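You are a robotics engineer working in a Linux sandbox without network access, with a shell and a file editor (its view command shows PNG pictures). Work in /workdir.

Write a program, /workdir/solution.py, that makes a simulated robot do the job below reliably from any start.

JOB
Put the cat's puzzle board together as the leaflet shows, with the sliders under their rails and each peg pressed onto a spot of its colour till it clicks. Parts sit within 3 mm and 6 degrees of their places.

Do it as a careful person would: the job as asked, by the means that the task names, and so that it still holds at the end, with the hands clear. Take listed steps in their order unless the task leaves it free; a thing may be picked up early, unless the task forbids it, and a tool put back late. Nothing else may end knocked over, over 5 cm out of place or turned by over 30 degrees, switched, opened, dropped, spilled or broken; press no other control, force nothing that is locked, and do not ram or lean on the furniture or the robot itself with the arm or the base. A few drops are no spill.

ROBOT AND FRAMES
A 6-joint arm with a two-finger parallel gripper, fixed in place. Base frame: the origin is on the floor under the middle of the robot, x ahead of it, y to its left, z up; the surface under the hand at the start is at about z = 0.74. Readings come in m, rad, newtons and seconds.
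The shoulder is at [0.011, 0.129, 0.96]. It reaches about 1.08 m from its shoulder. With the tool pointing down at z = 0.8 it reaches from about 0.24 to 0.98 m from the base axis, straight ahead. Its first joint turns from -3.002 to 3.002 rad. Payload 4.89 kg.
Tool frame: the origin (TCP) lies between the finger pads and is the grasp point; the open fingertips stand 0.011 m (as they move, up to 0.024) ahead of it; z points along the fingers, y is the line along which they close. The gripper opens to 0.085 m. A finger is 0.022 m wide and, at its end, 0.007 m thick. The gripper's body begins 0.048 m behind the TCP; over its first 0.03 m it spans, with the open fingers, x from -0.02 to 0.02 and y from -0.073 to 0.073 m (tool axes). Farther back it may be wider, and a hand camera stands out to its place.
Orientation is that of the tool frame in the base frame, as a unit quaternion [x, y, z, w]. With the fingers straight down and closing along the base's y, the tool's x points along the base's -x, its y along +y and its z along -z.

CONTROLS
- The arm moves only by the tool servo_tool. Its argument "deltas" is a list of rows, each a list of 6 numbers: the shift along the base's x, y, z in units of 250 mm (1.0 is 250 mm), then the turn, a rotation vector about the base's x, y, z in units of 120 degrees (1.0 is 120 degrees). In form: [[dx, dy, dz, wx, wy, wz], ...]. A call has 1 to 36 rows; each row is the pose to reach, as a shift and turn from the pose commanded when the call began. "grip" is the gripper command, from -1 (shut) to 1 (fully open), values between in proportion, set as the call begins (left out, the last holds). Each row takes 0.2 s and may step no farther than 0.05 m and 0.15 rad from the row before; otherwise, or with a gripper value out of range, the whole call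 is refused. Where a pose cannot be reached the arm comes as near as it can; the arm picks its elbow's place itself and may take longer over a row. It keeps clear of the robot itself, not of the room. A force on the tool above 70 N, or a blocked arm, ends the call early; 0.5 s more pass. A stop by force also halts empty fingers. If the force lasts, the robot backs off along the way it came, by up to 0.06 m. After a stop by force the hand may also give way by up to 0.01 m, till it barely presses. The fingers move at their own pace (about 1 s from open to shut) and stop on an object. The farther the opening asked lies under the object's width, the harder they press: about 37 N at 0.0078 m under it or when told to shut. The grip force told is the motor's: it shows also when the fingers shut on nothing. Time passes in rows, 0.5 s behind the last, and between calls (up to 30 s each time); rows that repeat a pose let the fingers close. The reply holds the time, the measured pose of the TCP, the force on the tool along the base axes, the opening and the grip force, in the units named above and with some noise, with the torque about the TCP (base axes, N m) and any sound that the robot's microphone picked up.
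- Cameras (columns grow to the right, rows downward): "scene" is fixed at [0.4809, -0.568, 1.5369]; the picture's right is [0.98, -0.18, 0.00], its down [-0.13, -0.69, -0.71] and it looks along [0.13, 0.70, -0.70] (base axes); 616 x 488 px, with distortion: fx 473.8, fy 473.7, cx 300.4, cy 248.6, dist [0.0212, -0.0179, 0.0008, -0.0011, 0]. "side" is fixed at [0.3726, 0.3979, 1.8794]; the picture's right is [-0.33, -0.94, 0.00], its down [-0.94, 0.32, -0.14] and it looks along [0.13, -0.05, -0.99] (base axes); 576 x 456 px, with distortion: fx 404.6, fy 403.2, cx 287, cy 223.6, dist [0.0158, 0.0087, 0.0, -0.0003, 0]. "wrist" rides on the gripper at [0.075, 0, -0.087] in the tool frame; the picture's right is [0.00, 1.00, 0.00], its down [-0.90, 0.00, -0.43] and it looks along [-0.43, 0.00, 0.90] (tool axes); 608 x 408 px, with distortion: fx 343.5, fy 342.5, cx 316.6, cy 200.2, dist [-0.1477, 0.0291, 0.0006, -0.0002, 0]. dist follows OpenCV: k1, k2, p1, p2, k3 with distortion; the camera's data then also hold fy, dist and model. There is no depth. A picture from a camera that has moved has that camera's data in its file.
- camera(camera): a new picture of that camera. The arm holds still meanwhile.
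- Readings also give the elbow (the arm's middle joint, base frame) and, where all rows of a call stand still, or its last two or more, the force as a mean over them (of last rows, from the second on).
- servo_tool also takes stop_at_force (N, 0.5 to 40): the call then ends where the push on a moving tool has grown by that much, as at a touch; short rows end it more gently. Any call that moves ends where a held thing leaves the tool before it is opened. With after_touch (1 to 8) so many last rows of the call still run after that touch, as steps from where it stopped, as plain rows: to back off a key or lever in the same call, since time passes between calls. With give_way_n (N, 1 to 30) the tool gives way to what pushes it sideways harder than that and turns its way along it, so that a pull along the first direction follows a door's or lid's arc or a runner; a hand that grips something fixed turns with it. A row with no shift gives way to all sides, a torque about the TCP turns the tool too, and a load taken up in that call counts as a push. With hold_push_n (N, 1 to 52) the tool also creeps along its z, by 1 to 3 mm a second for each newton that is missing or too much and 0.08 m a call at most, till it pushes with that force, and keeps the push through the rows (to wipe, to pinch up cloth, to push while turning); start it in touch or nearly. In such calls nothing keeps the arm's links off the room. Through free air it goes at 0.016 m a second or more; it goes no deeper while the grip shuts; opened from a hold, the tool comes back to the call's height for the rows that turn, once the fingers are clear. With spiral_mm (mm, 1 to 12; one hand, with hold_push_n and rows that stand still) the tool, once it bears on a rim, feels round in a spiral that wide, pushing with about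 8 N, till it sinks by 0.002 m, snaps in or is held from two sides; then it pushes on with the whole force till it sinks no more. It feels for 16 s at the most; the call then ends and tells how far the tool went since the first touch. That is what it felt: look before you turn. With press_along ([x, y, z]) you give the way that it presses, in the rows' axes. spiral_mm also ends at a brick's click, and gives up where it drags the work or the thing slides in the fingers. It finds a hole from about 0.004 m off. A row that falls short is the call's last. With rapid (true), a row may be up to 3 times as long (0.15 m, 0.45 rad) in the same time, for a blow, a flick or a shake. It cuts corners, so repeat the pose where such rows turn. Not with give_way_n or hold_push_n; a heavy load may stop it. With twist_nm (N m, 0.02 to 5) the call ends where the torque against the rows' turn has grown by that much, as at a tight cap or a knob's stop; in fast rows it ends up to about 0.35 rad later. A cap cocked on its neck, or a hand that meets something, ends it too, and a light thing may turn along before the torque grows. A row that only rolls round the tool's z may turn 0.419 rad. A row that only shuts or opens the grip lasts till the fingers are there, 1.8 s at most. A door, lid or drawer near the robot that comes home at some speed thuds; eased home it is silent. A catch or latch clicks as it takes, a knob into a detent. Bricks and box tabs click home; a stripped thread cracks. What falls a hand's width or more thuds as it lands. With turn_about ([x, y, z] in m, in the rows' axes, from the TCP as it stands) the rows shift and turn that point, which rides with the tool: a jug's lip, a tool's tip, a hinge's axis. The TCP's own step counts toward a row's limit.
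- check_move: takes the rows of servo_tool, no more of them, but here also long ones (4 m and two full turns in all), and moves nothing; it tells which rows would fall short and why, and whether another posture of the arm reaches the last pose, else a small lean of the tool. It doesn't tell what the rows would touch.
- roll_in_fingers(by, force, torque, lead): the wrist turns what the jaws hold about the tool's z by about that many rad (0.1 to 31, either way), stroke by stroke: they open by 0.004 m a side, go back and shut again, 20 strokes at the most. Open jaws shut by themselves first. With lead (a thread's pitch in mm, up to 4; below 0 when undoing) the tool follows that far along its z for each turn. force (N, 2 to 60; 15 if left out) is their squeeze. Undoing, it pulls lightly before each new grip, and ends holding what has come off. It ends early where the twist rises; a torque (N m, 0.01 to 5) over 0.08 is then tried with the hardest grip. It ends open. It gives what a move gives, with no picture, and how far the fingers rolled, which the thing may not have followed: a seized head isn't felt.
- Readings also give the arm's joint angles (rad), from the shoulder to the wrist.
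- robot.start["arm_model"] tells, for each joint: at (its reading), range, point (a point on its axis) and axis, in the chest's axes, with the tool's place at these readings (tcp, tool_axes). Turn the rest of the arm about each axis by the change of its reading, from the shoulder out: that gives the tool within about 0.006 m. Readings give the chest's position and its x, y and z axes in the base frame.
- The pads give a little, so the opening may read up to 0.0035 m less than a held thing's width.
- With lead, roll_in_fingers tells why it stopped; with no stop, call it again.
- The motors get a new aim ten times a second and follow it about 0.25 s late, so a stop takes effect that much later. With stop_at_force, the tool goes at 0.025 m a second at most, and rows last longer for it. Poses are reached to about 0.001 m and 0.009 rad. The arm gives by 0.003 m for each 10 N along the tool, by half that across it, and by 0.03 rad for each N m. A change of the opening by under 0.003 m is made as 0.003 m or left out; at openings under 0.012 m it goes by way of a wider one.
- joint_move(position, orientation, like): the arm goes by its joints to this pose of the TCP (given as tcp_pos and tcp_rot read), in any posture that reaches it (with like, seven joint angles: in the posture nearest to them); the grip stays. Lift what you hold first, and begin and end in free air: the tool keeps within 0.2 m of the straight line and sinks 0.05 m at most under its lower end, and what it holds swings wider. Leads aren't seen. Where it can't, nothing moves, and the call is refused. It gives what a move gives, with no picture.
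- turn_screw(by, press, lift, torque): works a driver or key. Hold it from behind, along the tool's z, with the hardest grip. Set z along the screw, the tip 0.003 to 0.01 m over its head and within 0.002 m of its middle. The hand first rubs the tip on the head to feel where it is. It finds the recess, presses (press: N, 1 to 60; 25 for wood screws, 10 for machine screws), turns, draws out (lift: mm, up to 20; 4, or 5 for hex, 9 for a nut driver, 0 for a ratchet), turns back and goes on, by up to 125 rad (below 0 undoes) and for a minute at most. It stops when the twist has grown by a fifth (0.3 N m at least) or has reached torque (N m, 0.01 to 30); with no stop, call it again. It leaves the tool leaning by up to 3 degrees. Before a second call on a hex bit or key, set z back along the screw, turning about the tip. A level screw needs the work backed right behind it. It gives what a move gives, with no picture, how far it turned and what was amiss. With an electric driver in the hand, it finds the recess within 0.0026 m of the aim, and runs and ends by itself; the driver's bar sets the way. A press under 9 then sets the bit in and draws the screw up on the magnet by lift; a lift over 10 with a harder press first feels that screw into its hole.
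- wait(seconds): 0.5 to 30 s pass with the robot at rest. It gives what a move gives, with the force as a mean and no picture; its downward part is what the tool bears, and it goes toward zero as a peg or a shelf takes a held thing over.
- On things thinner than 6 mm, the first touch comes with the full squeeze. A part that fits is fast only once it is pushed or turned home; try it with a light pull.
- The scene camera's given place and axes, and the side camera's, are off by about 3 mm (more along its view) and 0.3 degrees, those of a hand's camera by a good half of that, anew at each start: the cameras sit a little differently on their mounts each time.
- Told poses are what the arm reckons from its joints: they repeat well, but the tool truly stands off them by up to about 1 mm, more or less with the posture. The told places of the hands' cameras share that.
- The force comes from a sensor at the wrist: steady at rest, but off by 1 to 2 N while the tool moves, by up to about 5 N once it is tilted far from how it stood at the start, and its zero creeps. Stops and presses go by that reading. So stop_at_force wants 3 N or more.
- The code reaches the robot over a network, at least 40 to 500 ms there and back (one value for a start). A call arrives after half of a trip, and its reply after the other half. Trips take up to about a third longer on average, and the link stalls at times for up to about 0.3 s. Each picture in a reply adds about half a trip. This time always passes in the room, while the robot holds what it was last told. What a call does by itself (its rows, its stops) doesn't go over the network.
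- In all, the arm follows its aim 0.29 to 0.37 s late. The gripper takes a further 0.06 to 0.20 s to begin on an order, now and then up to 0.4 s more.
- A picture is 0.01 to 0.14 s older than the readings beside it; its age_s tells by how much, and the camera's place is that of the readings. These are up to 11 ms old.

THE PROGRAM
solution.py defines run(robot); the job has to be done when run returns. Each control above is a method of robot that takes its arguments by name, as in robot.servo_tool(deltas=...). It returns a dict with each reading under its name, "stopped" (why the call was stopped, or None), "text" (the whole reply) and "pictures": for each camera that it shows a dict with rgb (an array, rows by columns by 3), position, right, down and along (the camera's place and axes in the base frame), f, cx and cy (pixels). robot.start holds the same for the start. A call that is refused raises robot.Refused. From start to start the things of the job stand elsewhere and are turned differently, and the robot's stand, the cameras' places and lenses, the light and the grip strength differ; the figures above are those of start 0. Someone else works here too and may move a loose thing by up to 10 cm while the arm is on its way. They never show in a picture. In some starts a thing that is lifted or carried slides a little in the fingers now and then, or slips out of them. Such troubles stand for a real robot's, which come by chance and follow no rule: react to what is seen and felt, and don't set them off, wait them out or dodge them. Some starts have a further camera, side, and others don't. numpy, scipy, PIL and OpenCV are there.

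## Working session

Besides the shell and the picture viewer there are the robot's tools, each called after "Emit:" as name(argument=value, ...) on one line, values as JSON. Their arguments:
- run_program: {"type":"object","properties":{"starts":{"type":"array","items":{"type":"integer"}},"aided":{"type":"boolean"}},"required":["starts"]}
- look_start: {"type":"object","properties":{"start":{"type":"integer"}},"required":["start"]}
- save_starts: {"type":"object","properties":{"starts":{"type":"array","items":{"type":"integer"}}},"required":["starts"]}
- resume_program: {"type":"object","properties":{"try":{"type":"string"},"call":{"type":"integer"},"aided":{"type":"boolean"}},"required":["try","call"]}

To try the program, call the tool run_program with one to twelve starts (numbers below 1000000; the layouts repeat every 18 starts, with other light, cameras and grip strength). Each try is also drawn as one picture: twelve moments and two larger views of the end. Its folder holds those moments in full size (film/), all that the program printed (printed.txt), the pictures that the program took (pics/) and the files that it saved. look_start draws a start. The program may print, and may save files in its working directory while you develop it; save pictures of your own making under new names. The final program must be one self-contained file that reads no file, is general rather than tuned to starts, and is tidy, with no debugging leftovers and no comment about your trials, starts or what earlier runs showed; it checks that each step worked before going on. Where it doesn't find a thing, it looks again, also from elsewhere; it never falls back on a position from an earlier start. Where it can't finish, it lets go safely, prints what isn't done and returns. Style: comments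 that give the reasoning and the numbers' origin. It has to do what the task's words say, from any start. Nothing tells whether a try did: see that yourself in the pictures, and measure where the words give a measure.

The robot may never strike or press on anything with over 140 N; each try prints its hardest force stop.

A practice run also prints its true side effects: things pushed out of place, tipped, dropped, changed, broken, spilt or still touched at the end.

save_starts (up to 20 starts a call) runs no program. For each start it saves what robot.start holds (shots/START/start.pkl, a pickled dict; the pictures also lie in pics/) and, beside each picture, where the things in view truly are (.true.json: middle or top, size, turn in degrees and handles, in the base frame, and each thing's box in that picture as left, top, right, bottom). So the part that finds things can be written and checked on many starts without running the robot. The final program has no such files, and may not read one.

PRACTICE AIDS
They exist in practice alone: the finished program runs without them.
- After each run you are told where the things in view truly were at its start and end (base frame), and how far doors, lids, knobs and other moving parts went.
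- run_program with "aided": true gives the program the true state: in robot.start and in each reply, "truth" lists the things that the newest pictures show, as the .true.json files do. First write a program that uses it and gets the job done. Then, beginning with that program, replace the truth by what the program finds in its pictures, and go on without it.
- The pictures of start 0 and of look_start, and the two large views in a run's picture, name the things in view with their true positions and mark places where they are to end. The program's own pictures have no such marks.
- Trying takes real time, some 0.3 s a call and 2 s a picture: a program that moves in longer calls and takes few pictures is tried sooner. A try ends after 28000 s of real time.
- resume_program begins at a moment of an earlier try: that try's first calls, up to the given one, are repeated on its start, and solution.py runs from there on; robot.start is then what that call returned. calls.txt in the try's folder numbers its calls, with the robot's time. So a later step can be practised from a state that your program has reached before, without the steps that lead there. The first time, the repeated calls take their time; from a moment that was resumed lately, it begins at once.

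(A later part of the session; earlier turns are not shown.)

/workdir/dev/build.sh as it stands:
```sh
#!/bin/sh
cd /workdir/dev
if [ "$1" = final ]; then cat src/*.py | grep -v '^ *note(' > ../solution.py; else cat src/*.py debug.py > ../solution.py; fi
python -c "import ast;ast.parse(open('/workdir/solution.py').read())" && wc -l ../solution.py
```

```bash
cd /workdir/dev; cat src/c_vision.py
```

```text
# ---------------------------------------------------------------- pictures

def disc(radius):
    return cv2.getStructuringElement(cv2.MORPH_ELLIPSE, (2 * radius + 1,) * 2)


def hue_and_light(rgb):
    logs = np.log(rgb + 6)  # the offset tames the grain in dark pixels
    return logs[..., ::2] - logs[..., 1:2], logs.mean(-1)


class Camera:
    """What is learnt about one camera: its colour cast, the glare and how it really sits on its mount."""

    def __init__(self):
        # The table's log ratios and log brightness: as in plain light, till a picture shows enough of it.
        self.cast = np.array([-0.22, -0.14, 4.85])
        self.glare = 0.5  # good enough to find the board in any light
        self.brown = 0.45  # the redness halfway between that of wood in shade and that of the brown parts
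        self.mount = np.eye(4)

    def learn_light(self, views, board):
        """Measures the glare on the board's top and the redness of its wells and rails; labels the views anew."""
        regions = [[block((-150, 150), (-25, 90), (BOARD_TOP,))], MOUTHS[:len(WELLS)], RAILS]
        top, wells, rails = hues = [], [], []
        for view in views:
            self.classify(view.rgb)  # for the cast in this view
            for found, pieces, colours in zip(hues, regions, (WOOD, (WOOD, BROWN), BROWN)):
                mask = view.paint([apply(board, piece) for piece in pieces]) & np.isin(view.labels, colours)
                found.extend(hue_and_light(view.rgb[mask])[0] - self.cast[:2])
        self.glare = float(np.clip((PLAIN_WOOD - np.median(top, 0)[0]) / (PLAIN_WOOD - GLARING_WOOD), 0, 1.3))
        if wells and rails:
            self.brown = (np.median(wells, 0) + np.median(rails, 0)) @ REDNESS / 2
        for view in views:
            view.labels = self.classify(view.rgb)

    def classify(self, rgb, on_board=False):
        """A colour label for each pixel. Brightness counts from the table's, in logs: -0.85 is under half of
        it, -0.25 three quarters; those limits lie between the neighbouring colours' own readings.
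        on_board masks the pixels that are to be read as things lying on the board."""
        hue, light = hue_and_light(rgb)
        # Home in on the table's green from the side that faces away from the grey floor.
        hues, green = hue[::4, ::4].reshape(-1, 2), np.array([-0.35, -0.17])
        for radius in (0.25, 0.15, 0.1, 0.08):
            near = np.linalg.norm(hues - green, axis=1) < radius
            green = np.median(hues[near], 0) if near.any() else green
        if near.mean() > 0.08 and green[0] < -0.08:
            self.cast = np.r_[green, np.median(light[::4, ::4].ravel()[near])]
        chart = hue_chart(self.glare)
        cell = np.clip((hue - self.cast[:2] + HUE_SPAN) / HUE_STEP, 0, len(chart) - 1).astype(int)
        labels = chart[cell[..., 0], cell[..., 1]]
        level = self.cast[2]
        if near.mean() <= 0.08 and np.mean(labels == WOOD) > 0.2:
            level = np.percentile(light[labels == WOOD], 70) - (0.42 - 0.2 * self.glare)  # wood is that much brighter
        # Dark faces take on the table's green by reflection: black looks like it, and brown like wood.
        labels[(labels == BENCH) & (light < level - 0.85)] = WHITE
        labels[(labels == WOOD) & (light < level - 0.25)] = BROWN
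        # On the board they take on its tint instead: brown is redder than any shadow, and black is darker.
        wooden = on_board & (labels == BROWN) & ((hue - self.cast[:2]) @ REDNESS < self.brown)
        labels[wooden] = np.where(light[wooden] < level - 0.85, WHITE, WOOD)
        # Where two colours blur into a third, a seam under 5 px wide forms; its sides share it out.
        seam = cv2.erode(labels, disc(2)) != cv2.dilate(labels, disc(2))
        labels = labels[tuple(distance_transform_edt(seam, return_distances=False, return_indices=True))]
        neutral = labels == WHITE
        labels[neutral & (light < level - 0.15)] = GREY
        labels[neutral & (light < level - 0.85)] = BLACK
        return labels


class View:
    """One picture: its colours, the camera's geometry and, for the hand camera, the tool's pose."""

    def __init__(self, picture, camera, opening=None):
        self.camera, self.opening = camera, opening
        self.rgb = cv2.GaussianBlur(np.asarray(picture["rgb"], np.float32), (0, 0), 0.7)
        self.labels = camera.classify(self.rgb)
        axes = np.array([picture["right"], picture["down"], picture["along"]], float).T
        self.told = pose(picture["position"], Rotation.from_matrix(axes).as_matrix())
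        self.focal = np.array([picture["f"], picture.get("fy", picture["f"])])
        self.centre = np.array([picture["cx"], picture["cy"]])
        self.dist = picture.get("dist", np.zeros(5))
        self.fingers = np.zeros(self.labels.shape, bool)
        if opening is not None:
            # The camera's told pose is steadier than the reading of the tool's turn.
            self.tool = self.told @ inverse(pose(LENS, LENS_AXES))
            fingers = [apply(self.tool, piece[piece[:, 2] > -0.095]) for piece in hand(opening)[0][:8]]
            self.fingers = self.paint(fingers, grow=3)

    @property
    def eye(self):
        return self.told @ self.camera.mount

    def project(self, points, eye=None):
        eye = self.eye if eye is None else eye
        q = (points - eye[:3, 3]) @ eye[:3, :3]
        # The clip keeps the lens formula from folding far-off points back into the picture.
        x, y = (np.clip(q[..., k] / np.maximum(q[..., 2], 1e-3), -1.3, 1.3) for k in (0, 1))
        k1, k2, p1, p2, k3 = self.dist
        r = x * x + y * y
        gain = 1 + r * (k1 + r * (k2 + r * k3))
        return np.stack([x * gain + 2 * p1 * x * y + p2 * (r + 2 * x * x),
                         y * gain + 2 * p2 * x * y + p1 * (r + 2 * y * y)], -1) * self.focal + self.centre

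    def pixel_size(self, point):
        return np.linalg.norm(point - self.told[:3, 3]) / self.focal[0]

    def read(self, image, pixels, outside=0):
        u, v = np.rint(pixels[..., 0]).astype(int), np.rint(pixels[..., 1]).astype(int)
        inside = (u >= 0) & (v >= 0) & (u < image.shape[1]) & (v < image.shape[0])
        return np.where(inside, image[np.where(inside, v, 0), np.where(inside, u, 0)], outside)

    def shows(self, points, pixels):
        """Which points are in the picture and not behind a finger. The camera sits in the middle
        plane of the jaws, so nothing that lies between them is hidden by them."""
        seen = ~self.read(self.fingers, pixels, True)
        if self.opening is not None:
            seen |= np.abs(apply(inverse(self.tool), points)[..., 1]) < self.opening / 2 + 1.5 * MM
        return seen & (self.read(self.labels, pixels) != UNSEEN)

    def hidden(self, points, solids):
        """Which points lie behind or deep in a solid; each solid is a pose and its pieces' planes."""
        behind = np.zeros(len(points), bool)
        for T, planes in solids:
            eye, ends = apply(inverse(T), self.eye[:3, 3]), apply(inverse(T), points)
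            for p in planes:
                a, b = p[:, :3] @ eye + p[:, 3] + 0.7 * MM, ends @ p[:, :3].T + p[:, 3] + 0.7 * MM
                crossing = a / np.where(a == b, 1, a - b)  # share of the line of sight at which it meets each plane
                enter = np.where(a > 0, np.where(b < 0, crossing, np.inf), 0).max(1)
                behind |= enter < np.where((a <= 0) & (b > 0), crossing, 1).min(1)
        return behind

    def colours_at(self, points):
        pixels = self.project(points)
        return np.where(self.read(self.fingers, pixels, True), UNSEEN, self.read(self.labels, pixels))

    def paint(self, pieces, grow=0):
        """Mask of the pixels that convex pieces (in the base frame) cover."""
        mask = np.zeros(self.labels.shape, np.uint8)
        for piece in pieces:
            hull = np.rint(cv2.convexHull(self.project(piece).astype(np.float32)) * 16).astype(np.int32)
            cv2.fillConvexPoly(mask, hull, 1, shift=4)
        return cv2.dilate(mask, disc(grow)) > 0

    def outline(self, pieces):
        """Points on the outline of convex pieces, every 2.5 px, with their outward normals in the picture."""
        rims = []
        for piece in pieces:
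            pixels = self.project(piece)
            ring = cv2.convexHull(pixels.astype(np.float32), returnPoints=False)[:, 0]
            if len(ring) < 3:
                continue
            ring = np.r_[ring, ring[0]]
            sides = np.diff(pixels[ring], axis=0)
            rims.append((piece[ring], pixels[ring], unit(sides[:, ::-1] * (1, -1)), np.linalg.norm(sides, axis=1)))
        points, normals = [np.zeros((0, 3))], [np.zeros((0, 2))]
        for k, (corners, _, ways, lengths) in enumerate(rims):
            ends = np.r_[0, np.cumsum(lengths)]
            at = np.arange(1, ends[-1], 2.5)
            side = np.searchsorted(ends, at) - 1
            share = ((at - ends[side]) / lengths[side])[:, None]
            spots = corners[side] * (1 - share) + corners[side + 1] * share
            pixels, free = self.project(spots), np.ones(len(at), bool)
            for _, rim, rim_ways, _ in rims[:k] + rims[k + 1:]:
                free &= (pixels @ rim_ways.T - np.sum(rim[:-1] * rim_ways, 1)).max(1) > 1
            free &= self.shows(spots, pixels)
            points.append(spots[free])
            normals.append(ways[side][free])
        return np.vstack(points), np.vstack(normals)

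    def profiles(self, pixels, normals, offsets):
        """Colours along short lines through the pixels."""
        lines = (pixels[:, None] + normals[:, None] * offsets[..., None]).astype(np.float32)
        return cv2.remap(self.rgb, lines[..., 0], lines[..., 1], cv2.INTER_LINEAR, borderMode=cv2.BORDER_REPLICATE)


def steepest(values, offsets):
    """Where each profile (sampled every half pixel) falls most steeply, and by how much a pixel."""
    fall = values[:, :-2] - values[:, 2:]
    k, rows = np.clip(fall.argmax(1), 1, fall.shape[1] - 2), np.arange(len(fall))
    a, b, c = fall[rows, k - 1], fall[rows, k], fall[rows, k + 1]
    fine = np.clip((a - c) / np.minimum(a - 2 * b + c, -1e-6) / 4, -0.5, 0.5)
    return np.broadcast_to(offsets, values.shape)[rows, k + 1] + fine, b


def part_edges(view, pieces, colours, solids, T, reach):
    """Outline points of a shape at pose T, their normals, and how far out (px) the picture has the edge."""
    points, normals = view.outline([apply(T, piece) for piece in pieces])
    seen = ~view.hidden(points, solids)
    points, normals = points[seen], normals[seen]
    if not len(points):
        return points, normals, np.zeros(0)
    pixels = view.project(points)
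    steps = np.arange(-reach - 4, reach + 4) + 0.5
    labels = view.read(view.labels, pixels[:, None] + normals[:, None] * steps[:, None])
    own = np.c_[np.zeros(len(points)), np.cumsum(np.isin(labels, colours), 1)]
    drop = 2 * own[:, 4:-4] - own[:, :-8] - own[:, 8:]  # own colour in the 4 px before, less the 4 px after
    places = np.arange(-reach, reach + 1)
    best = (drop - np.abs(places) / (reach + 1)).argmax(1)
    rows = np.arange(len(points))
    found = (drop[rows, best] >= 3) & (labels[rows, best + 6] != UNSEEN)
    # The labels give the edge to a pixel or so; the blur between the two sides' colours gives the rest.
    offsets = places[best][:, None] + np.arange(-2.5, 3.6, 0.5)
    rgb = view.profiles(pixels, normals, offsets)
    rgb -= 0.5 * rgb.mean(2, keepdims=True)  # hue counts more than brightness, which shadows change
    contrast = unit(rgb[:, :2].mean(1) - rgb[:, -2:].mean(1))
    out, _ = steepest(np.einsum("nkc,nc->nk", rgb, contrast), offsets)
    return points, normals, np.where(found, out, np.nan)


def top_edges(view, covered, T, reach):
    """As part_edges, for the edges in the board's top; `covered` masks the parts in front of it."""
    points, ways = apply(T, BOARD_EDGES), BOARD_EDGE_WAYS @ T[:3, :3].T
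    pixels = view.project(points)
    along = unit(view.project(points + MM * np.cross(EZ, ways)) - pixels)
    normals = along[:, ::-1] * (1, -1)
    normals *= np.sign(np.sum(normals * (view.project(points + MM * ways) - pixels), 1))[:, None]
    keep = ~np.any([view.read(covered | view.fingers, pixels + k * normals, True) for k in (-4, 0, 4)], 0)
    # Where the board's side shows, its lower edge may well be the stronger one.
    keep &= ~BOARD_RIM | (np.sum((view.project(points - EZ * BOARD_TOP * MM) - pixels) * normals, 1) < 1)
    points, pixels, normals = points[keep], pixels[keep], normals[keep]
    if not len(points):
        return points, normals, np.zeros(0)
    offsets = np.arange(-reach - 1, reach + 1.1, 0.5)
    out, fall = steepest(view.profiles(pixels, normals, offsets).mean(2), offsets)
    on_wood = view.read(view.labels, pixels + (out - 3)[:, None] * normals) == WOOD
    return points, normals, np.where((fall > 7) & on_wood, out, np.nan)


def fit_pose(T, views, edges, about, spread, axes=np.eye(3), reaches=(8, 5, 3)):
    """Moves a pose till the model's edges lie on those in the pictures.

    spread: how far off the pose may be, along and about `axes` through the model's point `about`.
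    reaches: how far (px) from the model's edges the real ones are sought, round by round.
    Returns the pose, the agreement (the share of the visible edge points that lie within 1.3 px, a little
    over the lens's blur) and their number. Shade and reflections cost a true pose up to a third of its
    points, while a false one seldom keeps half; the callers' limits lie in between.
    """
    first, spread, agreement, count = T, np.asarray(spread, float), 0.0, 0
    for reach in reaches:
        found, count = [], 0
        for view in views:
            points, normals, out = edges(view, T, reach)
            ok, count = np.isfinite(out), count + len(out)
            if ok.any():
                aims = view.project(points[ok]) + normals[ok] * out[ok, None]
                found.append((view, apply(inverse(T), points[ok]), normals[ok], aims))
        if sum(len(f[1]) for f in found) < 6:
            return first, 0.0, count
        for scale in (reach / 2, reach / 4, reach / 5):
            centre, rows, errors = apply(T, about), [], []
            for view, local, normals, aims in found:
                points = apply(T, local)
                pixels = view.project(points + np.vstack([np.zeros(3), np.eye(3) * 1e-4])[:, None])
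                slope = np.sum((pixels[1:] - pixels[0]) * normals, -1).T / 1e-4
                rows.append(np.c_[slope @ axes, np.cross(points - centre, slope) @ axes] * spread)
                errors.append(np.sum((aims - pixels[0]) * normals, 1))
            rows, errors = np.vstack(rows), np.concatenate(errors)
            weighted = rows / (1 + (errors / scale) ** 2)[:, None]
            gone = np.r_[(centre - apply(first, about)) @ axes, turn_between(first, T) @ axes]
            step = np.linalg.solve(weighted.T @ rows + np.eye(6), weighted.T @ errors - gone / np.maximum(spread, 1e-3))
            agreement = np.sum(np.abs(errors - rows @ step) < 1.3) / max(count, 40)  # a few points prove little
            step *= spread
            T = shifted(turned(T, axes @ step[3:], centre), axes @ step[:3])
    return T, agreement, count


FLAT = np.array([20 * MM, 20 * MM, 0, 0, 0, 30 * DEG])  # a thing on a flat top only slides and spins
FREE = np.array([15 * MM] * 3 + [20 * DEG] * 3)


def fit_part(kind, T, views, solids, spread=FLAT, **options):
    """The part's pose and the agreement, as from fit_pose; `solids` are the things that may hide it."""
    def edges(view, at, reach):
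        return part_edges(view, kind.pieces, kind.colours, solids, at, reach)

    found, agreement, _ = fit_pose(T, views, edges, kind.middle, spread, **options)
    if kind.spins and abs(T[2, 2]) > 0.99:  # on end, its heading can't be seen, so that stays as it was
        found = pose(found[:3, 3], turn(swing_to(T[:3, 2], found[:3, 2])) @ T[:3, :3])
    return found, agreement


def fit_leaning(kind, T, views, solids):
    """As fit_part, for a part that may have tipped by up to some 40 degrees; that takes views from several sides."""
    starts = [T] + [turned(T, heading(angle * DEG) * 25 * DEG, apply(T, kind.middle)) for angle in range(0, 360, 60)]
    fits = [fit_part(kind, fit_part(kind, start, views, solids, FREE)[0], views, solids, FREE) for start in starts]
    return max(fits, key=lambda fit: fit[1])


def better(plain, other):
    """Of two fits the plain one, unless the other is clearly better: more freedom always gains a little."""
    return other if other[-1] > plain[-1] + 0.12 else plain


def fit_held(kind, T, view):
    """As fit_part, for a part in the jaws. They shade its sides, so only its two ends count; and the
    pick has its pose right to half a millimetre, apart from a drum's roll."""
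    def ends(view, at, reach):
        points, normals, out = part_edges(view, kind.pieces, kind.colours, [], at, reach)
        clear = abs(normals[:, 1]) > 0.5
        return points[clear], normals[clear], out[clear]

    view.labels[view.labels == CLAY] = ORANGE  # that is how it looks in the hand's shade
    spread = [0.4 * MM, 0.4 * MM, 0.3 * MM, (5 if kind in DRUMS else 0.2) * DEG, 0.3 * DEG, 0.2 * DEG]
    return fit_pose(T, [view], ends, kind.middle, spread, axes=view.tool[:3, :3], reaches=(10, 6, 3))[:2]


def fit_board(T, views, in_front, **options):
    covered = {view: view.paint(in_front + [apply(T, piece) for piece in BOARD[1:]], grow=2) for view in views}
    return fit_pose(T, views, lambda view, at, reach: top_edges(view, covered[view], at, reach), np.zeros(3),
                    FLAT / 4, **options)


def fit_leaflet(T, views, solids):
    return fit_pose(T, views, lambda view, at, reach: part_edges(view, LEAFLET_FACE, PAPER, solids, at, reach),
                    np.zeros(3), FLAT / 4)[0]


def calibrate(camera, board, views):
    """Finds how the hand camera really sits, from views of the board with the hand turned different
    ways. The task gives the size of that error: some 2 mm and 0.2 degrees."""
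    def poses(x):
        return (shifted(turned(board, EZ * x[2] * DEG, board[:3, 3]), np.r_[x[:2], 0] * MM),
                pose(x[3:6] * 2 * MM, turn(x[6:] * 0.2 * DEG)))

    def errors(x):
        T, mount = poses(x)
        return np.concatenate([np.sum((view.project(apply(T, local), view.told @ mount) - aims) * normals, 1)
                               for view, local, normals, aims in found] + [0.5 * x[3:]])

    x = np.zeros(9)
    for reach in (7, 4, 3):
        T, camera.mount = poses(x)
        found = []
        for view in views:
            covered = view.paint([apply(T, piece) for piece in BOARD[1:]], grow=2)
            points, normals, out = top_edges(view, covered, T, reach)
            ok = np.isfinite(out)
            found.append((view, apply(inverse(T), points[ok]), normals[ok],
                          view.project(points[ok]) + normals[ok] * out[ok, None]))
        x = least_squares(errors, x, loss="cauchy", f_scale=reach / 5).x
    T, camera.mount = poses(x)
    return T
```

```bash
cd /workdir/dev; cp -r src src_051; ./build.sh final; cp ../solution.py final_051.py; awk 'length>120' ../solution.py | wc -l; grep -n "note(" ../solution.py; python -m pyflakes ../solution.py 2>&1 | head
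```

```text
2053 ../solution.py
0
python3.13: No module named pyflakes
```

Emit:
run_program(starts=[318,319,320,321,322,323,324,325,326,327,328,329])

```text
start 318: the program ran to its end; ended at 1957 s after 991 calls; force stops 0; side effects: none; picture: runs/051_start318/film.png
truly, at the start (base frame, m): puzzle board middle [0.761, -0.063, 0.758], turned -95.0 degrees; red slider middle [0.843, -0.514, 0.753], turned 121.0 degrees; yellow slider middle [0.576, -0.025, 0.753], turned 60.0 degrees; blue slider middle [0.726, -0.533, 0.753], turned -93.0 degrees; stop pin middle [0.929, 0.024, 0.761], turned 139.0 degrees; notched upright middle [0.751, 0.313, 0.782], turned 24.0 degrees; notched upright middle [0.641, 0.264, 0.782], turned -173.0 degrees; notched upright middle [0.594, 0.376, 0.782], turned -173.0 degrees; green treat drum middle [0.699, 0.164, 0.759], turned -89.0 degrees; purple treat drum middle [0.96, 0.298, 0.759], turned 82.0 degrees; treat cup middle [0.77, 0.231, 0.758], turned -24.0 degrees; cup cover middle [0.689, -0.305, 0.755], turned -28.0 degrees; treat cup middle [0.941, 0.172, 0.758], turned -28.0 degrees; cup cover middle [0.595, -0.419, 0.755], turned 136.0 degrees; tall orange peg middle [0.999, -0.062, 0.75], turned 102.0 degrees; short teal peg middle [0.928, -0.124, 0.75], turned 0.0 degrees
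truly, at the end (base frame, m): puzzle board middle [0.76, -0.063, 0.758], turned -95.0 degrees; red slider middle [0.705, 0.046, 0.777], turned 85.0 degrees; yellow slider middle [0.701, -0.003, 0.777], turned 85.0 degrees; blue slider middle [0.696, -0.055, 0.777], turned -95.0 degrees; stop pin middle [0.692, -0.105, 0.768], turned 119.0 degrees; notched upright middle [0.828, -0.022, 0.789], turned 85.0 degrees; notched upright middle [0.835, 0.059, 0.789], turned 85.0 degrees; notched upright middle [0.82, -0.104, 0.789], turned 85.0 degrees; green treat drum middle [0.831, 0.019, 0.819], turned 85.0 degrees; purple treat drum middle [0.824, -0.063, 0.82], turned -95.0 degrees; treat cup middle [0.748, -0.18, 0.765], turned -59.0 degrees; cup cover middle [0.689, -0.305, 0.755], turned -28.0 degrees; treat cup middle [0.812, -0.187, 0.765], turned -44.0 degrees; cup cover middle [0.595, -0.419, 0.755], turned 136.0 degrees; tall orange peg middle [0.774, 0.071, 0.793], turned 20.0 degrees; short teal peg middle [0.764, -0.039, 0.782], turned 143.0 degrees
Setback: the teal peg is no longer where it was
Setback: stopped in row 17: the held thing left the tool; the commanded pose is now the measured one
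Setback: the cup doesn't sit in its place
Setback: the cup doesn't find its way in
Setback: the cup doesn't sit in its place
Setback: no cup can be found
Setback: no cup can be found
Setback: no cup can be found
Setback: no cup can be found
Setback: no cup can be found
Setback: no cup can be found
Setback: no cup can be found
Setback: no cup can be found
Setback: no cup can be found
Setback: no cup can be found
Setback: no cup can be found
Setback: no cup can be found
Stopped: too many setbacks
Not put in: cup, cover, cover

start 319: the program ran to its end; ended at 1115 s after 610 calls; force stops 0; side effects: none; picture: runs/051_start319/film.png
truly, at the start (base frame, m): puzzle board middle [0.724, -0.053, 0.758], turned 84.0 degrees; red slider middle [0.699, -0.288, 0.753], turned 8.0 degrees; yellow slider middle [0.604, -0.316, 0.753], turned -105.0 degrees; blue slider middle [0.742, -0.523, 0.753], turned 107.0 degrees; stop pin middle [0.651, 0.168, 0.761], turned -85.0 degrees; notched upright middle [0.82, 0.159, 0.782], turned 150.0 degrees; notched upright middle [0.81, 0.311, 0.782], turned 116.0 degrees; notched upright middle [0.641, 0.236, 0.782], turned 139.0 degrees; green treat drum middle [0.706, 0.311, 0.759], turned -81.0 degrees; purple treat drum middle [0.937, 0.347, 0.759], turned 17.0 degrees; treat cup middle [0.784, 0.24, 0.758], turned 65.0 degrees; cup cover middle [1.053, -0.366, 0.755], turned 179.0 degrees; treat cup middle [0.722, 0.426, 0.758], turned -111.0 degrees; cup cover middle [0.912, -0.488, 0.755], turned -129.0 degrees; tall orange peg middle [0.677, -0.407, 0.75], turned 95.0 degrees; short teal peg middle [0.867, -0.303, 0.75], turned 149.0 degrees
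truly, at the end (base frame, m): puzzle board middle [0.725, -0.053, 0.758], turned 84.0 degrees; red slider middle [0.778, -0.162, 0.777], turned 85.0 degrees; yellow slider middle [0.783, -0.111, 0.777], turned -96.0 degrees; blue slider middle [0.789, -0.06, 0.777], turned 85.0 degrees; stop pin middle [0.794, -0.012, 0.768], turned -90.0 degrees; notched upright middle [0.648, -0.173, 0.789], turned 84.0 degrees; notched upright middle [0.665, -0.01, 0.789], turned 84.0 degrees; notched upright middle [0.657, -0.092, 0.789], turned 84.0 degrees; green treat drum middle [0.652, -0.132, 0.819], turned 84.0 degrees; purple treat drum middle [0.661, -0.051, 0.82], turned -96.0 degrees; treat cup middle [0.676, 0.071, 0.765], turned 45.0 degrees; cup cover middle [0.676, 0.071, 0.791], turned -172.0 degrees; treat cup middle [0.74, 0.065, 0.765], turned -146.0 degrees; cup cover middle [0.74, 0.064, 0.791], turned -104.0 degrees; tall orange peg middle [0.724, -0.04, 0.793], turned -112.0 degrees; short teal peg middle [0.713, -0.15, 0.781], turned -86.0 degrees
Setback: the orange peg is no longer where it was
The puzzle is put together.

start 320: the program ran to its end; ended at 1360 s after 615 calls; force stops 0; side effects: none; picture: runs/051_start320/film.png
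truly, at the start (base frame, m): puzzle board middle [0.841, 0.075, 0.758], turned -91.0 degrees; red slider middle [0.932, -0.367, 0.753], turned -16.0 degrees; yellow slider middle [0.677, -0.308, 0.753], turned -133.0 degrees; blue slider middle [0.674, -0.398, 0.753], turned 52.0 degrees; stop pin middle [0.821, -0.132, 0.761], turned 81.0 degrees; notched upright middle [1.013, 0.343, 0.782], turned -79.0 degrees; notched upright middle [0.653, 0.267, 0.782], turned 115.0 degrees; notched upright middle [0.783, 0.351, 0.782], turned -96.0 degrees; green treat drum middle [0.753, 0.524, 0.759], turned 154.0 degrees; purple treat drum middle [0.67, -0.07, 0.759], turned -155.0 degrees; treat cup middle [0.685, 0.119, 0.758], turned 58.0 degrees; cup cover middle [0.888, -0.153, 0.755], turned 10.0 degrees; treat cup middle [0.683, 0.392, 0.758], turned 62.0 degrees; cup cover middle [0.772, -0.268, 0.755], turned 18.0 degrees; tall orange peg middle [0.983, -0.034, 0.75], turned 125.0 degrees; short teal peg middle [1.099, -0.216, 0.75], turned 21.0 degrees
truly, at the end (base frame, m): puzzle board middle [0.84, 0.074, 0.758], turned -91.0 degrees; red slider middle [0.778, 0.177, 0.777], turned 90.0 degrees; yellow slider middle [0.776, 0.127, 0.777], turned -90.0 degrees; blue slider middle [0.776, 0.077, 0.777], turned 89.0 degrees; stop pin middle [0.775, 0.027, 0.768], turned 81.0 degrees; notched upright middle [0.904, 0.119, 0.789], turned -90.0 degrees; notched upright middle [0.906, 0.201, 0.789], turned 90.0 degrees; notched upright middle [0.903, 0.037, 0.789], turned -91.0 degrees; green treat drum middle [0.905, 0.16, 0.819], turned -91.0 degrees; purple treat drum middle [0.904, 0.078, 0.82], turned 89.0 degrees; treat cup middle [0.901, -0.045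, 0.765], turned 42.0 degrees; cup cover middle [0.901, -0.046, 0.791], turned 11.0 degrees; treat cup middle [0.836, -0.044, 0.765], turned 32.0 degrees; cup cover middle [0.837, -0.045, 0.791], turned 32.0 degrees; tall orange peg middle [0.843, 0.209, 0.793], turned -106.0 degrees; short teal peg middle [0.842, 0.098, 0.781], turned -155.0 degrees
Setback: the jaws didn't get the red slider
The puzzle is put together.

start 321: the program ran to its end; ended at 1192 s after 622 calls; force stops 0; side effects: none; picture: runs/051_start321/film.png
truly, at the start (base frame, m): puzzle board middle [0.776, 0.045, 0.758], turned -93.0 degrees; red slider middle [0.581, -0.339, 0.753], turned -64.0 degrees; yellow slider middle [0.573, -0.128, 0.753], turned 62.0 degrees; blue slider middle [0.695, -0.232, 0.753], turned -36.0 degrees; stop pin middle [0.631, 0.111, 0.761], turned -51.0 degrees; notched upright middle [0.759, 0.562, 0.782], turned -96.0 degrees; notched upright middle [0.77, 0.401, 0.782], turned -147.0 degrees; notched upright middle [0.668, 0.436, 0.782], turned -161.0 degrees; green treat drum middle [0.746, 0.466, 0.759], turned -8.0 degrees; purple treat drum middle [0.896, 0.323, 0.759], turned 22.0 degrees; treat cup middle [0.67, 0.321, 0.758], turned 141.0 degrees; cup cover middle [0.548, 0.131, 0.755], turned -72.0 degrees; treat cup middle [0.577, 0.309, 0.758], turned -139.0 degrees; cup cover middle [0.694, -0.403, 0.755], turned -58.0 degrees; tall orange peg middle [0.837, -0.165, 0.75], turned 28.0 degrees; short teal peg middle [0.593, -0.238, 0.75], turned -149.0 degrees
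truly, at the end (base frame, m): puzzle board middle [0.776, 0.045, 0.758], turned -93.0 degrees; red slider middle [0.718, 0.152, 0.777], turned -93.0 degrees; yellow slider middle [0.715, 0.102, 0.777], turned 87.0 degrees; blue slider middle [0.712, 0.051, 0.777], turned -93.0 degrees; stop pin middle [0.709, 0.0, 0.768], turned -69.0 degrees; notched upright middle [0.838, 0.005, 0.789], turned 86.0 degrees; notched upright middle [0.848, 0.169, 0.789], turned -94.0 degrees; notched upright middle [0.843, 0.087, 0.789], turned 86.0 degrees; green treat drum middle [0.845, 0.128, 0.82], turned 86.0 degrees; purple treat drum middle [0.841, 0.046, 0.82], turned -94.0 degrees; treat cup middle [0.83, -0.077, 0.765], turned 73.0 degrees; cup cover middle [0.831, -0.076, 0.791], turned -90.0 degrees; treat cup middle [0.767, -0.074, 0.765], turned -172.0 degrees; cup cover middle [0.767, -0.073, 0.791], turned -31.0 degrees; tall orange peg middle [0.786, 0.179, 0.793], turned -114.0 degrees; short teal peg middle [0.78, 0.068, 0.781], turned 177.0 degrees
Setback: the upright doesn't find its way in
Setback: the jaws didn't get the cup
The puzzle is put together.

start 322: the program ran to its end; ended at 958 s after 548 calls; force stops 0; side effects: none; picture: runs/051_start322/film.png
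truly, at the start (base frame, m): puzzle board middle [0.766, 0.045, 0.758], turned 1.0 degrees; red slider middle [0.655, -0.271, 0.753], turned -162.0 degrees; yellow slider middle [0.673, -0.442, 0.753], turned -68.0 degrees; blue slider middle [0.845, -0.413, 0.753], turned 127.0 degrees; stop pin middle [0.868, -0.342, 0.761], turned 70.0 degrees; notched upright middle [0.889, 0.415, 0.782], turned -27.0 degrees; notched upright middle [0.859, 0.255, 0.782], turned 92.0 degrees; notched upright middle [0.656, 0.379, 0.782], turned 105.0 degrees; green treat drum middle [0.793, 0.4, 0.759], turned -10.0 degrees; purple treat drum middle [0.746, 0.212, 0.759], turned -26.0 degrees; treat cup middle [0.632, 0.239, 0.758], turned 26.0 degrees; cup cover middle [1.013, -0.303, 0.755], turned 150.0 degrees; treat cup middle [0.767, 0.297, 0.758], turned 169.0 degrees; cup cover middle [0.738, -0.241, 0.755], turned -101.0 degrees; tall orange peg middle [0.689, -0.15, 0.75], turned -30.0 degrees; short teal peg middle [0.917, -0.326, 0.75], turned 61.0 degrees
truly, at the end (base frame, m): puzzle board middle [0.766, 0.045, 0.758], turned 1.0 degrees; red slider middle [0.665, -0.021, 0.777], turned -179.0 degrees; yellow slider middle [0.715, -0.02, 0.777], turned 2.0 degrees; blue slider middle [0.765, -0.018, 0.777], turned -179.0 degrees; stop pin middle [0.815, -0.017, 0.768], turned 86.0 degrees; notched upright middle [0.8, 0.11, 0.789], turned -179.0 degrees; notched upright middle [0.636, 0.106, 0.789], turned 1.0 degrees; notched upright middle [0.718, 0.108, 0.789], turned 2.0 degrees; green treat drum middle [0.677, 0.107, 0.819], turned 2.0 degrees; purple treat drum middle [0.759, 0.11, 0.819], turned 1.0 degrees; treat cup middle [0.883, 0.111, 0.765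], turned 13.0 degrees; cup cover middle [0.884, 0.047, 0.791], turned 152.0 degrees; treat cup middle [0.885, 0.046, 0.765], turned 111.0 degrees; cup cover middle [0.882, 0.111, 0.791], turned -69.0 degrees; tall orange peg middle [0.631, 0.044, 0.793], turned 167.0 degrees; short teal peg middle [0.816, 0.049, 0.781], turned -48.0 degrees
The puzzle is put together.

start 323: the program ran to its end; ended at 950 s after 563 calls; force stops 0; side effects: none; picture: runs/051_start323/film.png
truly, at the start (base frame, m): puzzle board middle [0.672, 0.011, 0.758], turned -100.0 degrees; red slider middle [0.572, -0.602, 0.753], turned -9.0 degrees; yellow slider middle [0.481, -0.232, 0.753], turned 71.0 degrees; blue slider middle [0.827, -0.325, 0.753], turned 94.0 degrees; stop pin middle [0.743, -0.351, 0.761], turned 134.0 degrees; notched upright middle [0.614, 0.228, 0.782], turned 100.0 degrees; notched upright middle [0.676, 0.351, 0.782], turned -57.0 degrees; notched upright middle [0.897, 0.373, 0.782], turned 5.0 degrees; green treat drum middle [0.89, 0.156, 0.759], turned 45.0 degrees; purple treat drum middle [0.494, 0.11, 0.759], turned 113.0 degrees; treat cup middle [0.551, 0.338, 0.758], turned -81.0 degrees; cup cover middle [0.708, -0.269, 0.755], turned -127.0 degrees; treat cup middle [0.545, 0.247, 0.758], turned -97.0 degrees; cup cover middle [0.644, -0.444, 0.755], turned 104.0 degrees; tall orange peg middle [0.624, -0.24, 0.75], turned -30.0 degrees; short teal peg middle [0.831, -0.429, 0.75], turned -167.0 degrees
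truly, at the end (base frame, m): puzzle board middle [0.672, 0.011, 0.758], turned -100.0 degrees; red slider middle [0.627, 0.123, 0.777], turned 80.0 degrees; yellow slider middle [0.618, 0.074, 0.777], turned 80.0 degrees; blue slider middle [0.609, 0.024, 0.777], turned 80.0 degrees; stop pin middle [0.6, -0.025, 0.768], turned 154.0 degrees; notched upright middle [0.758, 0.125, 0.789], turned 79.0 degrees; notched upright middle [0.743, 0.045, 0.789], turned -100.0 degrees; notched upright middle [0.728, -0.036, 0.789], turned -100.0 degrees; green treat drum middle [0.751, 0.084, 0.82], turned 80.0 degrees; purple treat drum middle [0.737, 0.004, 0.819], turned 80.0 degrees; treat cup middle [0.649, -0.106, 0.765], turned -122.0 degrees; cup cover middle [0.712, -0.117, 0.791], turned -123.0 degrees; treat cup middle [0.711, -0.116, 0.765], turned -134.0 degrees; cup cover middle [0.649, -0.106, 0.791], turned 124.0 degrees; tall orange peg middle [0.698, 0.143, 0.793], turned -131.0 degrees; short teal peg middle [0.665, -0.039, 0.781], turned -69.0 degrees
Setback: the teal peg is down without a click
Setback: the teal peg is fast to the board
The puzzle is put together.

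start 324: the program ran to its end; ended at 1049 s after 588 calls; force stops 0; side effects: none; picture: runs/051_start324/film.png
truly, at the start (base frame, m): puzzle board middle [0.756, 0.275, 0.758], turned 95.0 degrees; red slider middle [0.635, -0.235, 0.753], turned 100.0 degrees; yellow slider middle [0.592, -0.073, 0.753], turned -174.0 degrees; blue slider middle [0.534, 0.01, 0.753], turned 111.0 degrees; stop pin middle [0.561, 0.211, 0.761], turned -42.0 degrees; notched upright middle [0.777, 0.518, 0.782], turned 13.0 degrees; notched upright middle [0.833, 0.574, 0.782], turned -147.0 degrees; notched upright middle [0.681, 0.526, 0.782], turned -60.0 degrees; green treat drum middle [0.6, 0.543, 0.759], turned -66.0 degrees; purple treat drum middle [0.668, 0.645, 0.759], turned -11.0 degrees; treat cup middle [0.589, 0.363, 0.758], turned -66.0 degrees; cup cover middle [0.681, -0.024, 0.755], turned -8.0 degrees; treat cup middle [0.511, 0.659, 0.758], turned -171.0 degrees; cup cover middle [0.556, 0.115, 0.755], turned -109.0 degrees; tall orange peg middle [0.824, 0.049, 0.75], turned -28.0 degrees; short teal peg middle [0.777, -0.183, 0.75], turned -145.0 degrees
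truly, at the end (base frame, m): puzzle board middle [0.755, 0.275, 0.758], turned 95.0 degrees; red slider middle [0.828, 0.178, 0.777], turned 94.0 degrees; yellow slider middle [0.823, 0.228, 0.777], turned -85.0 degrees; blue slider middle [0.819, 0.279, 0.777], turned 94.0 degrees; stop pin middle [0.815, 0.329, 0.768], turned -37.0 degrees; notched upright middle [0.702, 0.142, 0.789], turned -85.0 degrees; notched upright middle [0.689, 0.306, 0.789], turned -85.0 degrees; notched upright middle [0.695, 0.224, 0.789], turned -85.0 degrees; green treat drum middle [0.698, 0.183, 0.819], turned 95.0 degrees; purple treat drum middle [0.693, 0.265, 0.82], turned 95.0 degrees; treat cup middle [0.684, 0.388, 0.765], turned -61.0 degrees; cup cover middle [0.748, 0.394, 0.791], turned 27.0 degrees; treat cup middle [0.748, 0.393, 0.765], turned 163.0 degrees; cup cover middle [0.685, 0.388, 0.791], turned -90.0 degrees; tall orange peg middle [0.759, 0.214, 0.793], turned -141.0 degrees; short teal peg middle [0.749, 0.325, 0.781], turned -40.0 degrees
The puzzle is put together.

start 325: the program ran to its end; ended at 1186 s after 634 calls; force stops 0; side effects: none; picture: runs/051_start325/film.png
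truly, at the start (base frame, m): puzzle board middle [0.809, 0.105, 0.758], turned -90.0 degrees; red slider middle [0.635, -0.208, 0.753], turned 26.0 degrees; yellow slider middle [0.905, -0.272, 0.753], turned -180.0 degrees; blue slider middle [0.745, -0.29, 0.753], turned 54.0 degrees; stop pin middle [0.698, -0.214, 0.761], turned 78.0 degrees; notched upright middle [0.852, 0.47, 0.782], turned -180.0 degrees; notched upright middle [0.661, 0.302, 0.782], turned 123.0 degrees; notched upright middle [0.78, 0.397, 0.782], turned 179.0 degrees; green treat drum middle [0.971, 0.377, 0.759], turned -42.0 degrees; purple treat drum middle [0.903, 0.57, 0.759], turned 144.0 degrees; treat cup middle [0.869, 0.396, 0.758], turned 112.0 degrees; cup cover middle [0.654, -0.338, 0.755], turned 80.0 degrees; treat cup middle [0.649, 0.232, 0.758], turned 38.0 degrees; cup cover middle [0.821, -0.251, 0.755], turned 2.0 degrees; tall orange peg middle [0.618, 0.013, 0.75], turned 15.0 degrees; short teal peg middle [0.872, -0.1, 0.75], turned -96.0 degrees
truly, at the end (base frame, m): puzzle board middle [0.808, 0.104, 0.758], turned -90.0 degrees; red slider middle [0.745, 0.208, 0.777], turned 90.0 degrees; yellow slider middle [0.745, 0.157, 0.777], turned -90.0 degrees; blue slider middle [0.745, 0.107, 0.777], turned 90.0 degrees; stop pin middle [0.744, 0.056, 0.768], turned 109.0 degrees; notched upright middle [0.872, 0.068, 0.789], turned 89.0 degrees; notched upright middle [0.873, 0.232, 0.789], turned 90.0 degrees; notched upright middle [0.873, 0.15, 0.789], turned 90.0 degrees; green treat drum middle [0.873, 0.191, 0.819], turned 89.0 degrees; purple treat drum middle [0.873, 0.11, 0.82], turned 90.0 degrees; treat cup middle [0.87, -0.014, 0.765],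 turned 82.0 degrees; cup cover middle [0.806, -0.014, 0.791], turned 109.0 degrees; treat cup middle [0.806, -0.013, 0.765], turned 8.0 degrees; cup cover middle [0.869, -0.014, 0.791], turned 16.0 degrees; tall orange peg middle [0.811, 0.165, 0.793], turned -106.0 degrees; short teal peg middle [0.811, 0.202, 0.781], turned 95.0 degrees
Setback: the jaws didn't get the red slider
Setback: stopped in row 17: the held thing left the tool; the commanded pose is now the measured one
Setback: the purple drum has slipped out
The puzzle is put together.

start 326: the program ran to its end; ended at 1250 s after 589 calls; force stops 0; side effects: none; picture: runs/051_start326/film.png
truly, at the start (base frame, m): puzzle board middle [0.82, 0.061, 0.758], turned -91.0 degrees; red slider middle [0.777, -0.257, 0.753], turned 59.0 degrees; yellow slider middle [0.699, -0.19, 0.753], turned -97.0 degrees; blue slider middle [0.703, -0.464, 0.753], turned 59.0 degrees; stop pin middle [0.93, -0.216, 0.761], turned -120.0 degrees; notched upright middle [0.647, 0.291, 0.782], turned -87.0 degrees; notched upright middle [0.938, 0.304, 0.782], turned -64.0 degrees; notched upright middle [1.023, 0.248, 0.782], turned 118.0 degrees; green treat drum middle [0.841, 0.344, 0.759], turned 30.0 degrees; purple treat drum middle [0.645, 0.056, 0.759], turned -119.0 degrees; treat cup middle [0.903, 0.446, 0.758], turned -178.0 degrees; cup cover middle [0.8, -0.161, 0.755], turned -128.0 degrees; treat cup middle [0.672, 0.437, 0.758], turned 175.0 degrees; cup cover middle [0.871, -0.512, 0.755], turned 176.0 degrees; tall orange peg middle [0.995, -0.057, 0.75], turned -51.0 degrees; short teal peg middle [0.657, -0.288, 0.75], turned -125.0 degrees
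truly, at the end (base frame, m): puzzle board middle [0.819, 0.065, 0.758], turned -91.0 degrees; red slider middle [0.756, 0.169, 0.777], turned 90.0 degrees; yellow slider middle [0.756, 0.118, 0.777], turned -91.0 degrees; blue slider middle [0.755, 0.068, 0.777], turned 89.0 degrees; stop pin middle [0.755, 0.018, 0.768], turned -119.0 degrees; notched upright middle [0.882, 0.028, 0.789], turned -91.0 degrees; notched upright middle [0.885, 0.192, 0.789], turned -91.0 degrees; notched upright middle [0.883, 0.11, 0.789], turned 89.0 degrees; green treat drum middle [0.884, 0.151, 0.82], turned 89.0 degrees; purple treat drum middle [0.883, 0.069, 0.82], turned 89.0 degrees; treat cup middle [0.88, -0.053, 0.765], turned 153.0 degrees; cup cover middle [0.88, -0.054, 0.791], turned -129.0 degrees; treat cup middle [0.816, -0.053, 0.765], turned 130.0 degrees; cup cover middle [0.816, -0.053, 0.791], turned -131.0 degrees; tall orange peg middle [0.823, 0.2, 0.793], turned -130.0 degrees; short teal peg middle [0.821, 0.015, 0.781], turned -91.0 degrees
Setback: stopped in row 20: the held thing left the tool; the commanded pose is now the measured one
The puzzle is put together.

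start 327: the program ran to its end; ended at 1089 s after 594 calls; force stops 0; side effects: none; picture: runs/051_start327/film.png
truly, at the start (base frame, m): puzzle board middle [0.84, 0.046, 0.758], turned 92.0 degrees; red slider middle [0.947, -0.208, 0.753], turned -70.0 degrees; yellow slider middle [0.682, -0.084, 0.753], turned -126.0 degrees; blue slider middle [0.846, -0.32, 0.753], turned 17.0 degrees; stop pin middle [0.781, -0.356, 0.761], turned 140.0 degrees; notched upright middle [0.743, 0.33, 0.782], turned -92.0 degrees; notched upright middle [0.684, 0.392, 0.782], turned -81.0 degrees; notched upright middle [0.884, 0.282, 0.782], turned -8.0 degrees; green treat drum middle [0.874, 0.363, 0.759], turned 41.0 degrees; purple treat drum middle [0.826, 0.488, 0.759], turned 90.0 degrees; treat cup middle [0.677, 0.063, 0.758], turned 65.0 degrees; cup cover middle [0.948, -0.375, 0.755], turned 31.0 degrees; treat cup middle [0.67, 0.272, 0.758], turned 90.0 degrees; cup cover middle [0.841, -0.471, 0.755], turned 72.0 degrees; tall orange peg middle [0.996, 0.007, 0.75], turned -22.0 degrees; short teal peg middle [0.831, -0.158, 0.75], turned 87.0 degrees
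truly, at the end (base frame, m): puzzle board middle [0.839, 0.046, 0.758], turned 91.0 degrees; red slider middle [0.906, -0.056, 0.777], turned -89.0 degrees; yellow slider middle [0.904, -0.005, 0.777], turned -88.0 degrees; blue slider middle [0.903, 0.046, 0.777], turned 92.0 degrees; stop pin middle [0.902, 0.096, 0.768], turned 171.0 degrees; notched upright middle [0.776, -0.002, 0.789], turned -88.0 degrees; notched upright middle [0.774, 0.081, 0.789], turned -88.0 degrees; notched upright middle [0.778, -0.084, 0.789], turned -89.0 degrees; green treat drum middle [0.777, -0.043, 0.819], turned -88.0 degrees; purple treat drum middle [0.775, 0.04, 0.82], turned -87.0 degrees; treat cup middle [0.774, 0.162, 0.765], turned 67.0 degrees; cup cover middle [0.775, 0.163, 0.791], turned 63.0 degrees; treat cup middle [0.839, 0.164, 0.765], turned 77.0 degrees; cup cover middle [0.838, 0.164, 0.791], turned 119.0 degrees; tall orange peg middle [0.841, -0.089, 0.793], turned 130.0 degrees; short teal peg middle [0.84, -0.052, 0.781], turned -32.0 degrees
The puzzle is put together.

start 328: the program ran to its end; ended at 1038 s after 570 calls; force stops 0; side effects: none; picture: runs/051_start328/film.png
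truly, at the start (base frame, m): puzzle board middle [0.687, -0.153, 0.758], turned -173.0 degrees; red slider middle [0.722, -0.556, 0.753], turned 112.0 degrees; yellow slider middle [0.59, -0.572, 0.753], turned 167.0 degrees; blue slider middle [0.687, -0.429, 0.753], turned -69.0 degrees; stop pin middle [0.576, -0.307, 0.761], turned 130.0 degrees; notched upright middle [0.569, 0.138, 0.782], turned 151.0 degrees; notched upright middle [0.487, -0.026, 0.782], turned -18.0 degrees; notched upright middle [0.822, 0.193, 0.782], turned -29.0 degrees; green treat drum middle [0.864, 0.069, 0.759], turned 9.0 degrees; purple treat drum middle [0.716, 0.047, 0.759], turned -4.0 degrees; treat cup middle [0.585, 0.046, 0.758], turned -94.0 degrees; cup cover middle [0.503, -0.375, 0.755], turned -82.0 degrees; treat cup middle [0.619, 0.208, 0.758], turned -72.0 degrees; cup cover middle [0.651, -0.343, 0.755], turned -124.0 degrees; tall orange peg middle [0.576, -0.506, 0.75], turned -14.0 degrees; short teal peg middle [0.891, -0.509, 0.75], turned 122.0 degrees
truly, at the end (base frame, m): puzzle board middle [0.686, -0.153, 0.758], turned -173.0 degrees; red slider middle [0.781, -0.076, 0.777], turned -172.0 degrees; yellow slider middle [0.731, -0.082, 0.777], turned -172.0 degrees; blue slider middle [0.68, -0.088, 0.777], turned 7.0 degrees; stop pin middle [0.631, -0.095, 0.768], turned 152.0 degrees; notched upright middle [0.658, -0.22, 0.789], turned -173.0 degrees; notched upright middle [0.821, -0.2, 0.789], turned 7.0 degrees; notched upright middle [0.74, -0.21, 0.789], turned -173.0 degrees; green treat drum middle [0.78, -0.205, 0.819], turned 7.0 degrees; purple treat drum middle [0.699, -0.216, 0.82], turned 7.0 degrees; treat cup middle [0.577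, -0.228, 0.765], turned -116.0 degrees; cup cover middle [0.569, -0.165, 0.791], turned -61.0 degrees; treat cup middle [0.569, -0.165, 0.765], turned -125.0 degrees; cup cover middle [0.577, -0.228, 0.791], turned -118.0 degrees; tall orange peg middle [0.747, -0.147, 0.793], turned 140.0 degrees; short teal peg middle [0.784, -0.143, 0.781], turned -85.0 degrees
The puzzle is put together.

start 329: the program ran to its end; ended at 1078 s after 602 calls; force stops 0; side effects: none; picture: runs/051_start329/film.png
truly, at the start (base frame, m): puzzle board middle [0.824, 0.171, 0.758], turned -94.0 degrees; red slider middle [0.911, -0.336, 0.753], turned -116.0 degrees; yellow slider middle [0.677, -0.057, 0.753], turned -18.0 degrees; blue slider middle [0.811, -0.241, 0.753], turned -102.0 degrees; stop pin middle [0.634, 0.209, 0.761], turned 89.0 degrees; notched upright middle [0.913, 0.569, 0.782], turned 122.0 degrees; notched upright middle [0.78, 0.441, 0.782], turned -124.0 degrees; notched upright middle [0.735, 0.524, 0.782], turned -155.0 degrees; green treat drum middle [0.702, 0.604, 0.759], turned 32.0 degrees; purple treat drum middle [0.988, 0.471, 0.759], turned -120.0 degrees; treat cup middle [0.643, 0.363, 0.758], turned -87.0 degrees; cup cover middle [0.66, 0.139, 0.755], turned 151.0 degrees; treat cup middle [0.713, 0.45, 0.758], turned -20.0 degrees; cup cover middle [1.002, -0.128, 0.755], turned -76.0 degrees; tall orange peg middle [0.994, 0.117, 0.75], turned -49.0 degrees; short teal peg middle [0.826, -0.343, 0.75], turned 88.0 degrees
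truly, at the end (base frame, m): puzzle board middle [0.824, 0.171, 0.758], turned -94.0 degrees; red slider middle [0.766, 0.278, 0.777], turned -93.0 degrees; yellow slider middle [0.763, 0.227, 0.777], turned -94.0 degrees; blue slider middle [0.76, 0.177, 0.777], turned -94.0 degrees; stop pin middle [0.757, 0.127, 0.768], turned 86.0 degrees; notched upright middle [0.89, 0.212, 0.789], turned 86.0 degrees; notched upright middle [0.896, 0.294, 0.789], turned -94.0 degrees; notched upright middle [0.885, 0.131, 0.789], turned 86.0 degrees; green treat drum middle [0.892, 0.253, 0.82], turned 86.0 degrees; purple treat drum middle [0.888, 0.172, 0.82], turned -94.0 degrees; treat cup middle [0.814, 0.053, 0.765], turned -106.0 degrees; cup cover middle [0.878, 0.049, 0.791], turned 147.0 degrees; treat cup middle [0.878, 0.049, 0.765], turned -54.0 degrees; cup cover middle [0.814, 0.053, 0.791], turned -65.0 degrees; tall orange peg middle [0.835, 0.305, 0.793], turned -114.0 degrees; short teal peg middle [0.828, 0.194, 0.781], turned -46.0 degrees
The puzzle is put together.
```

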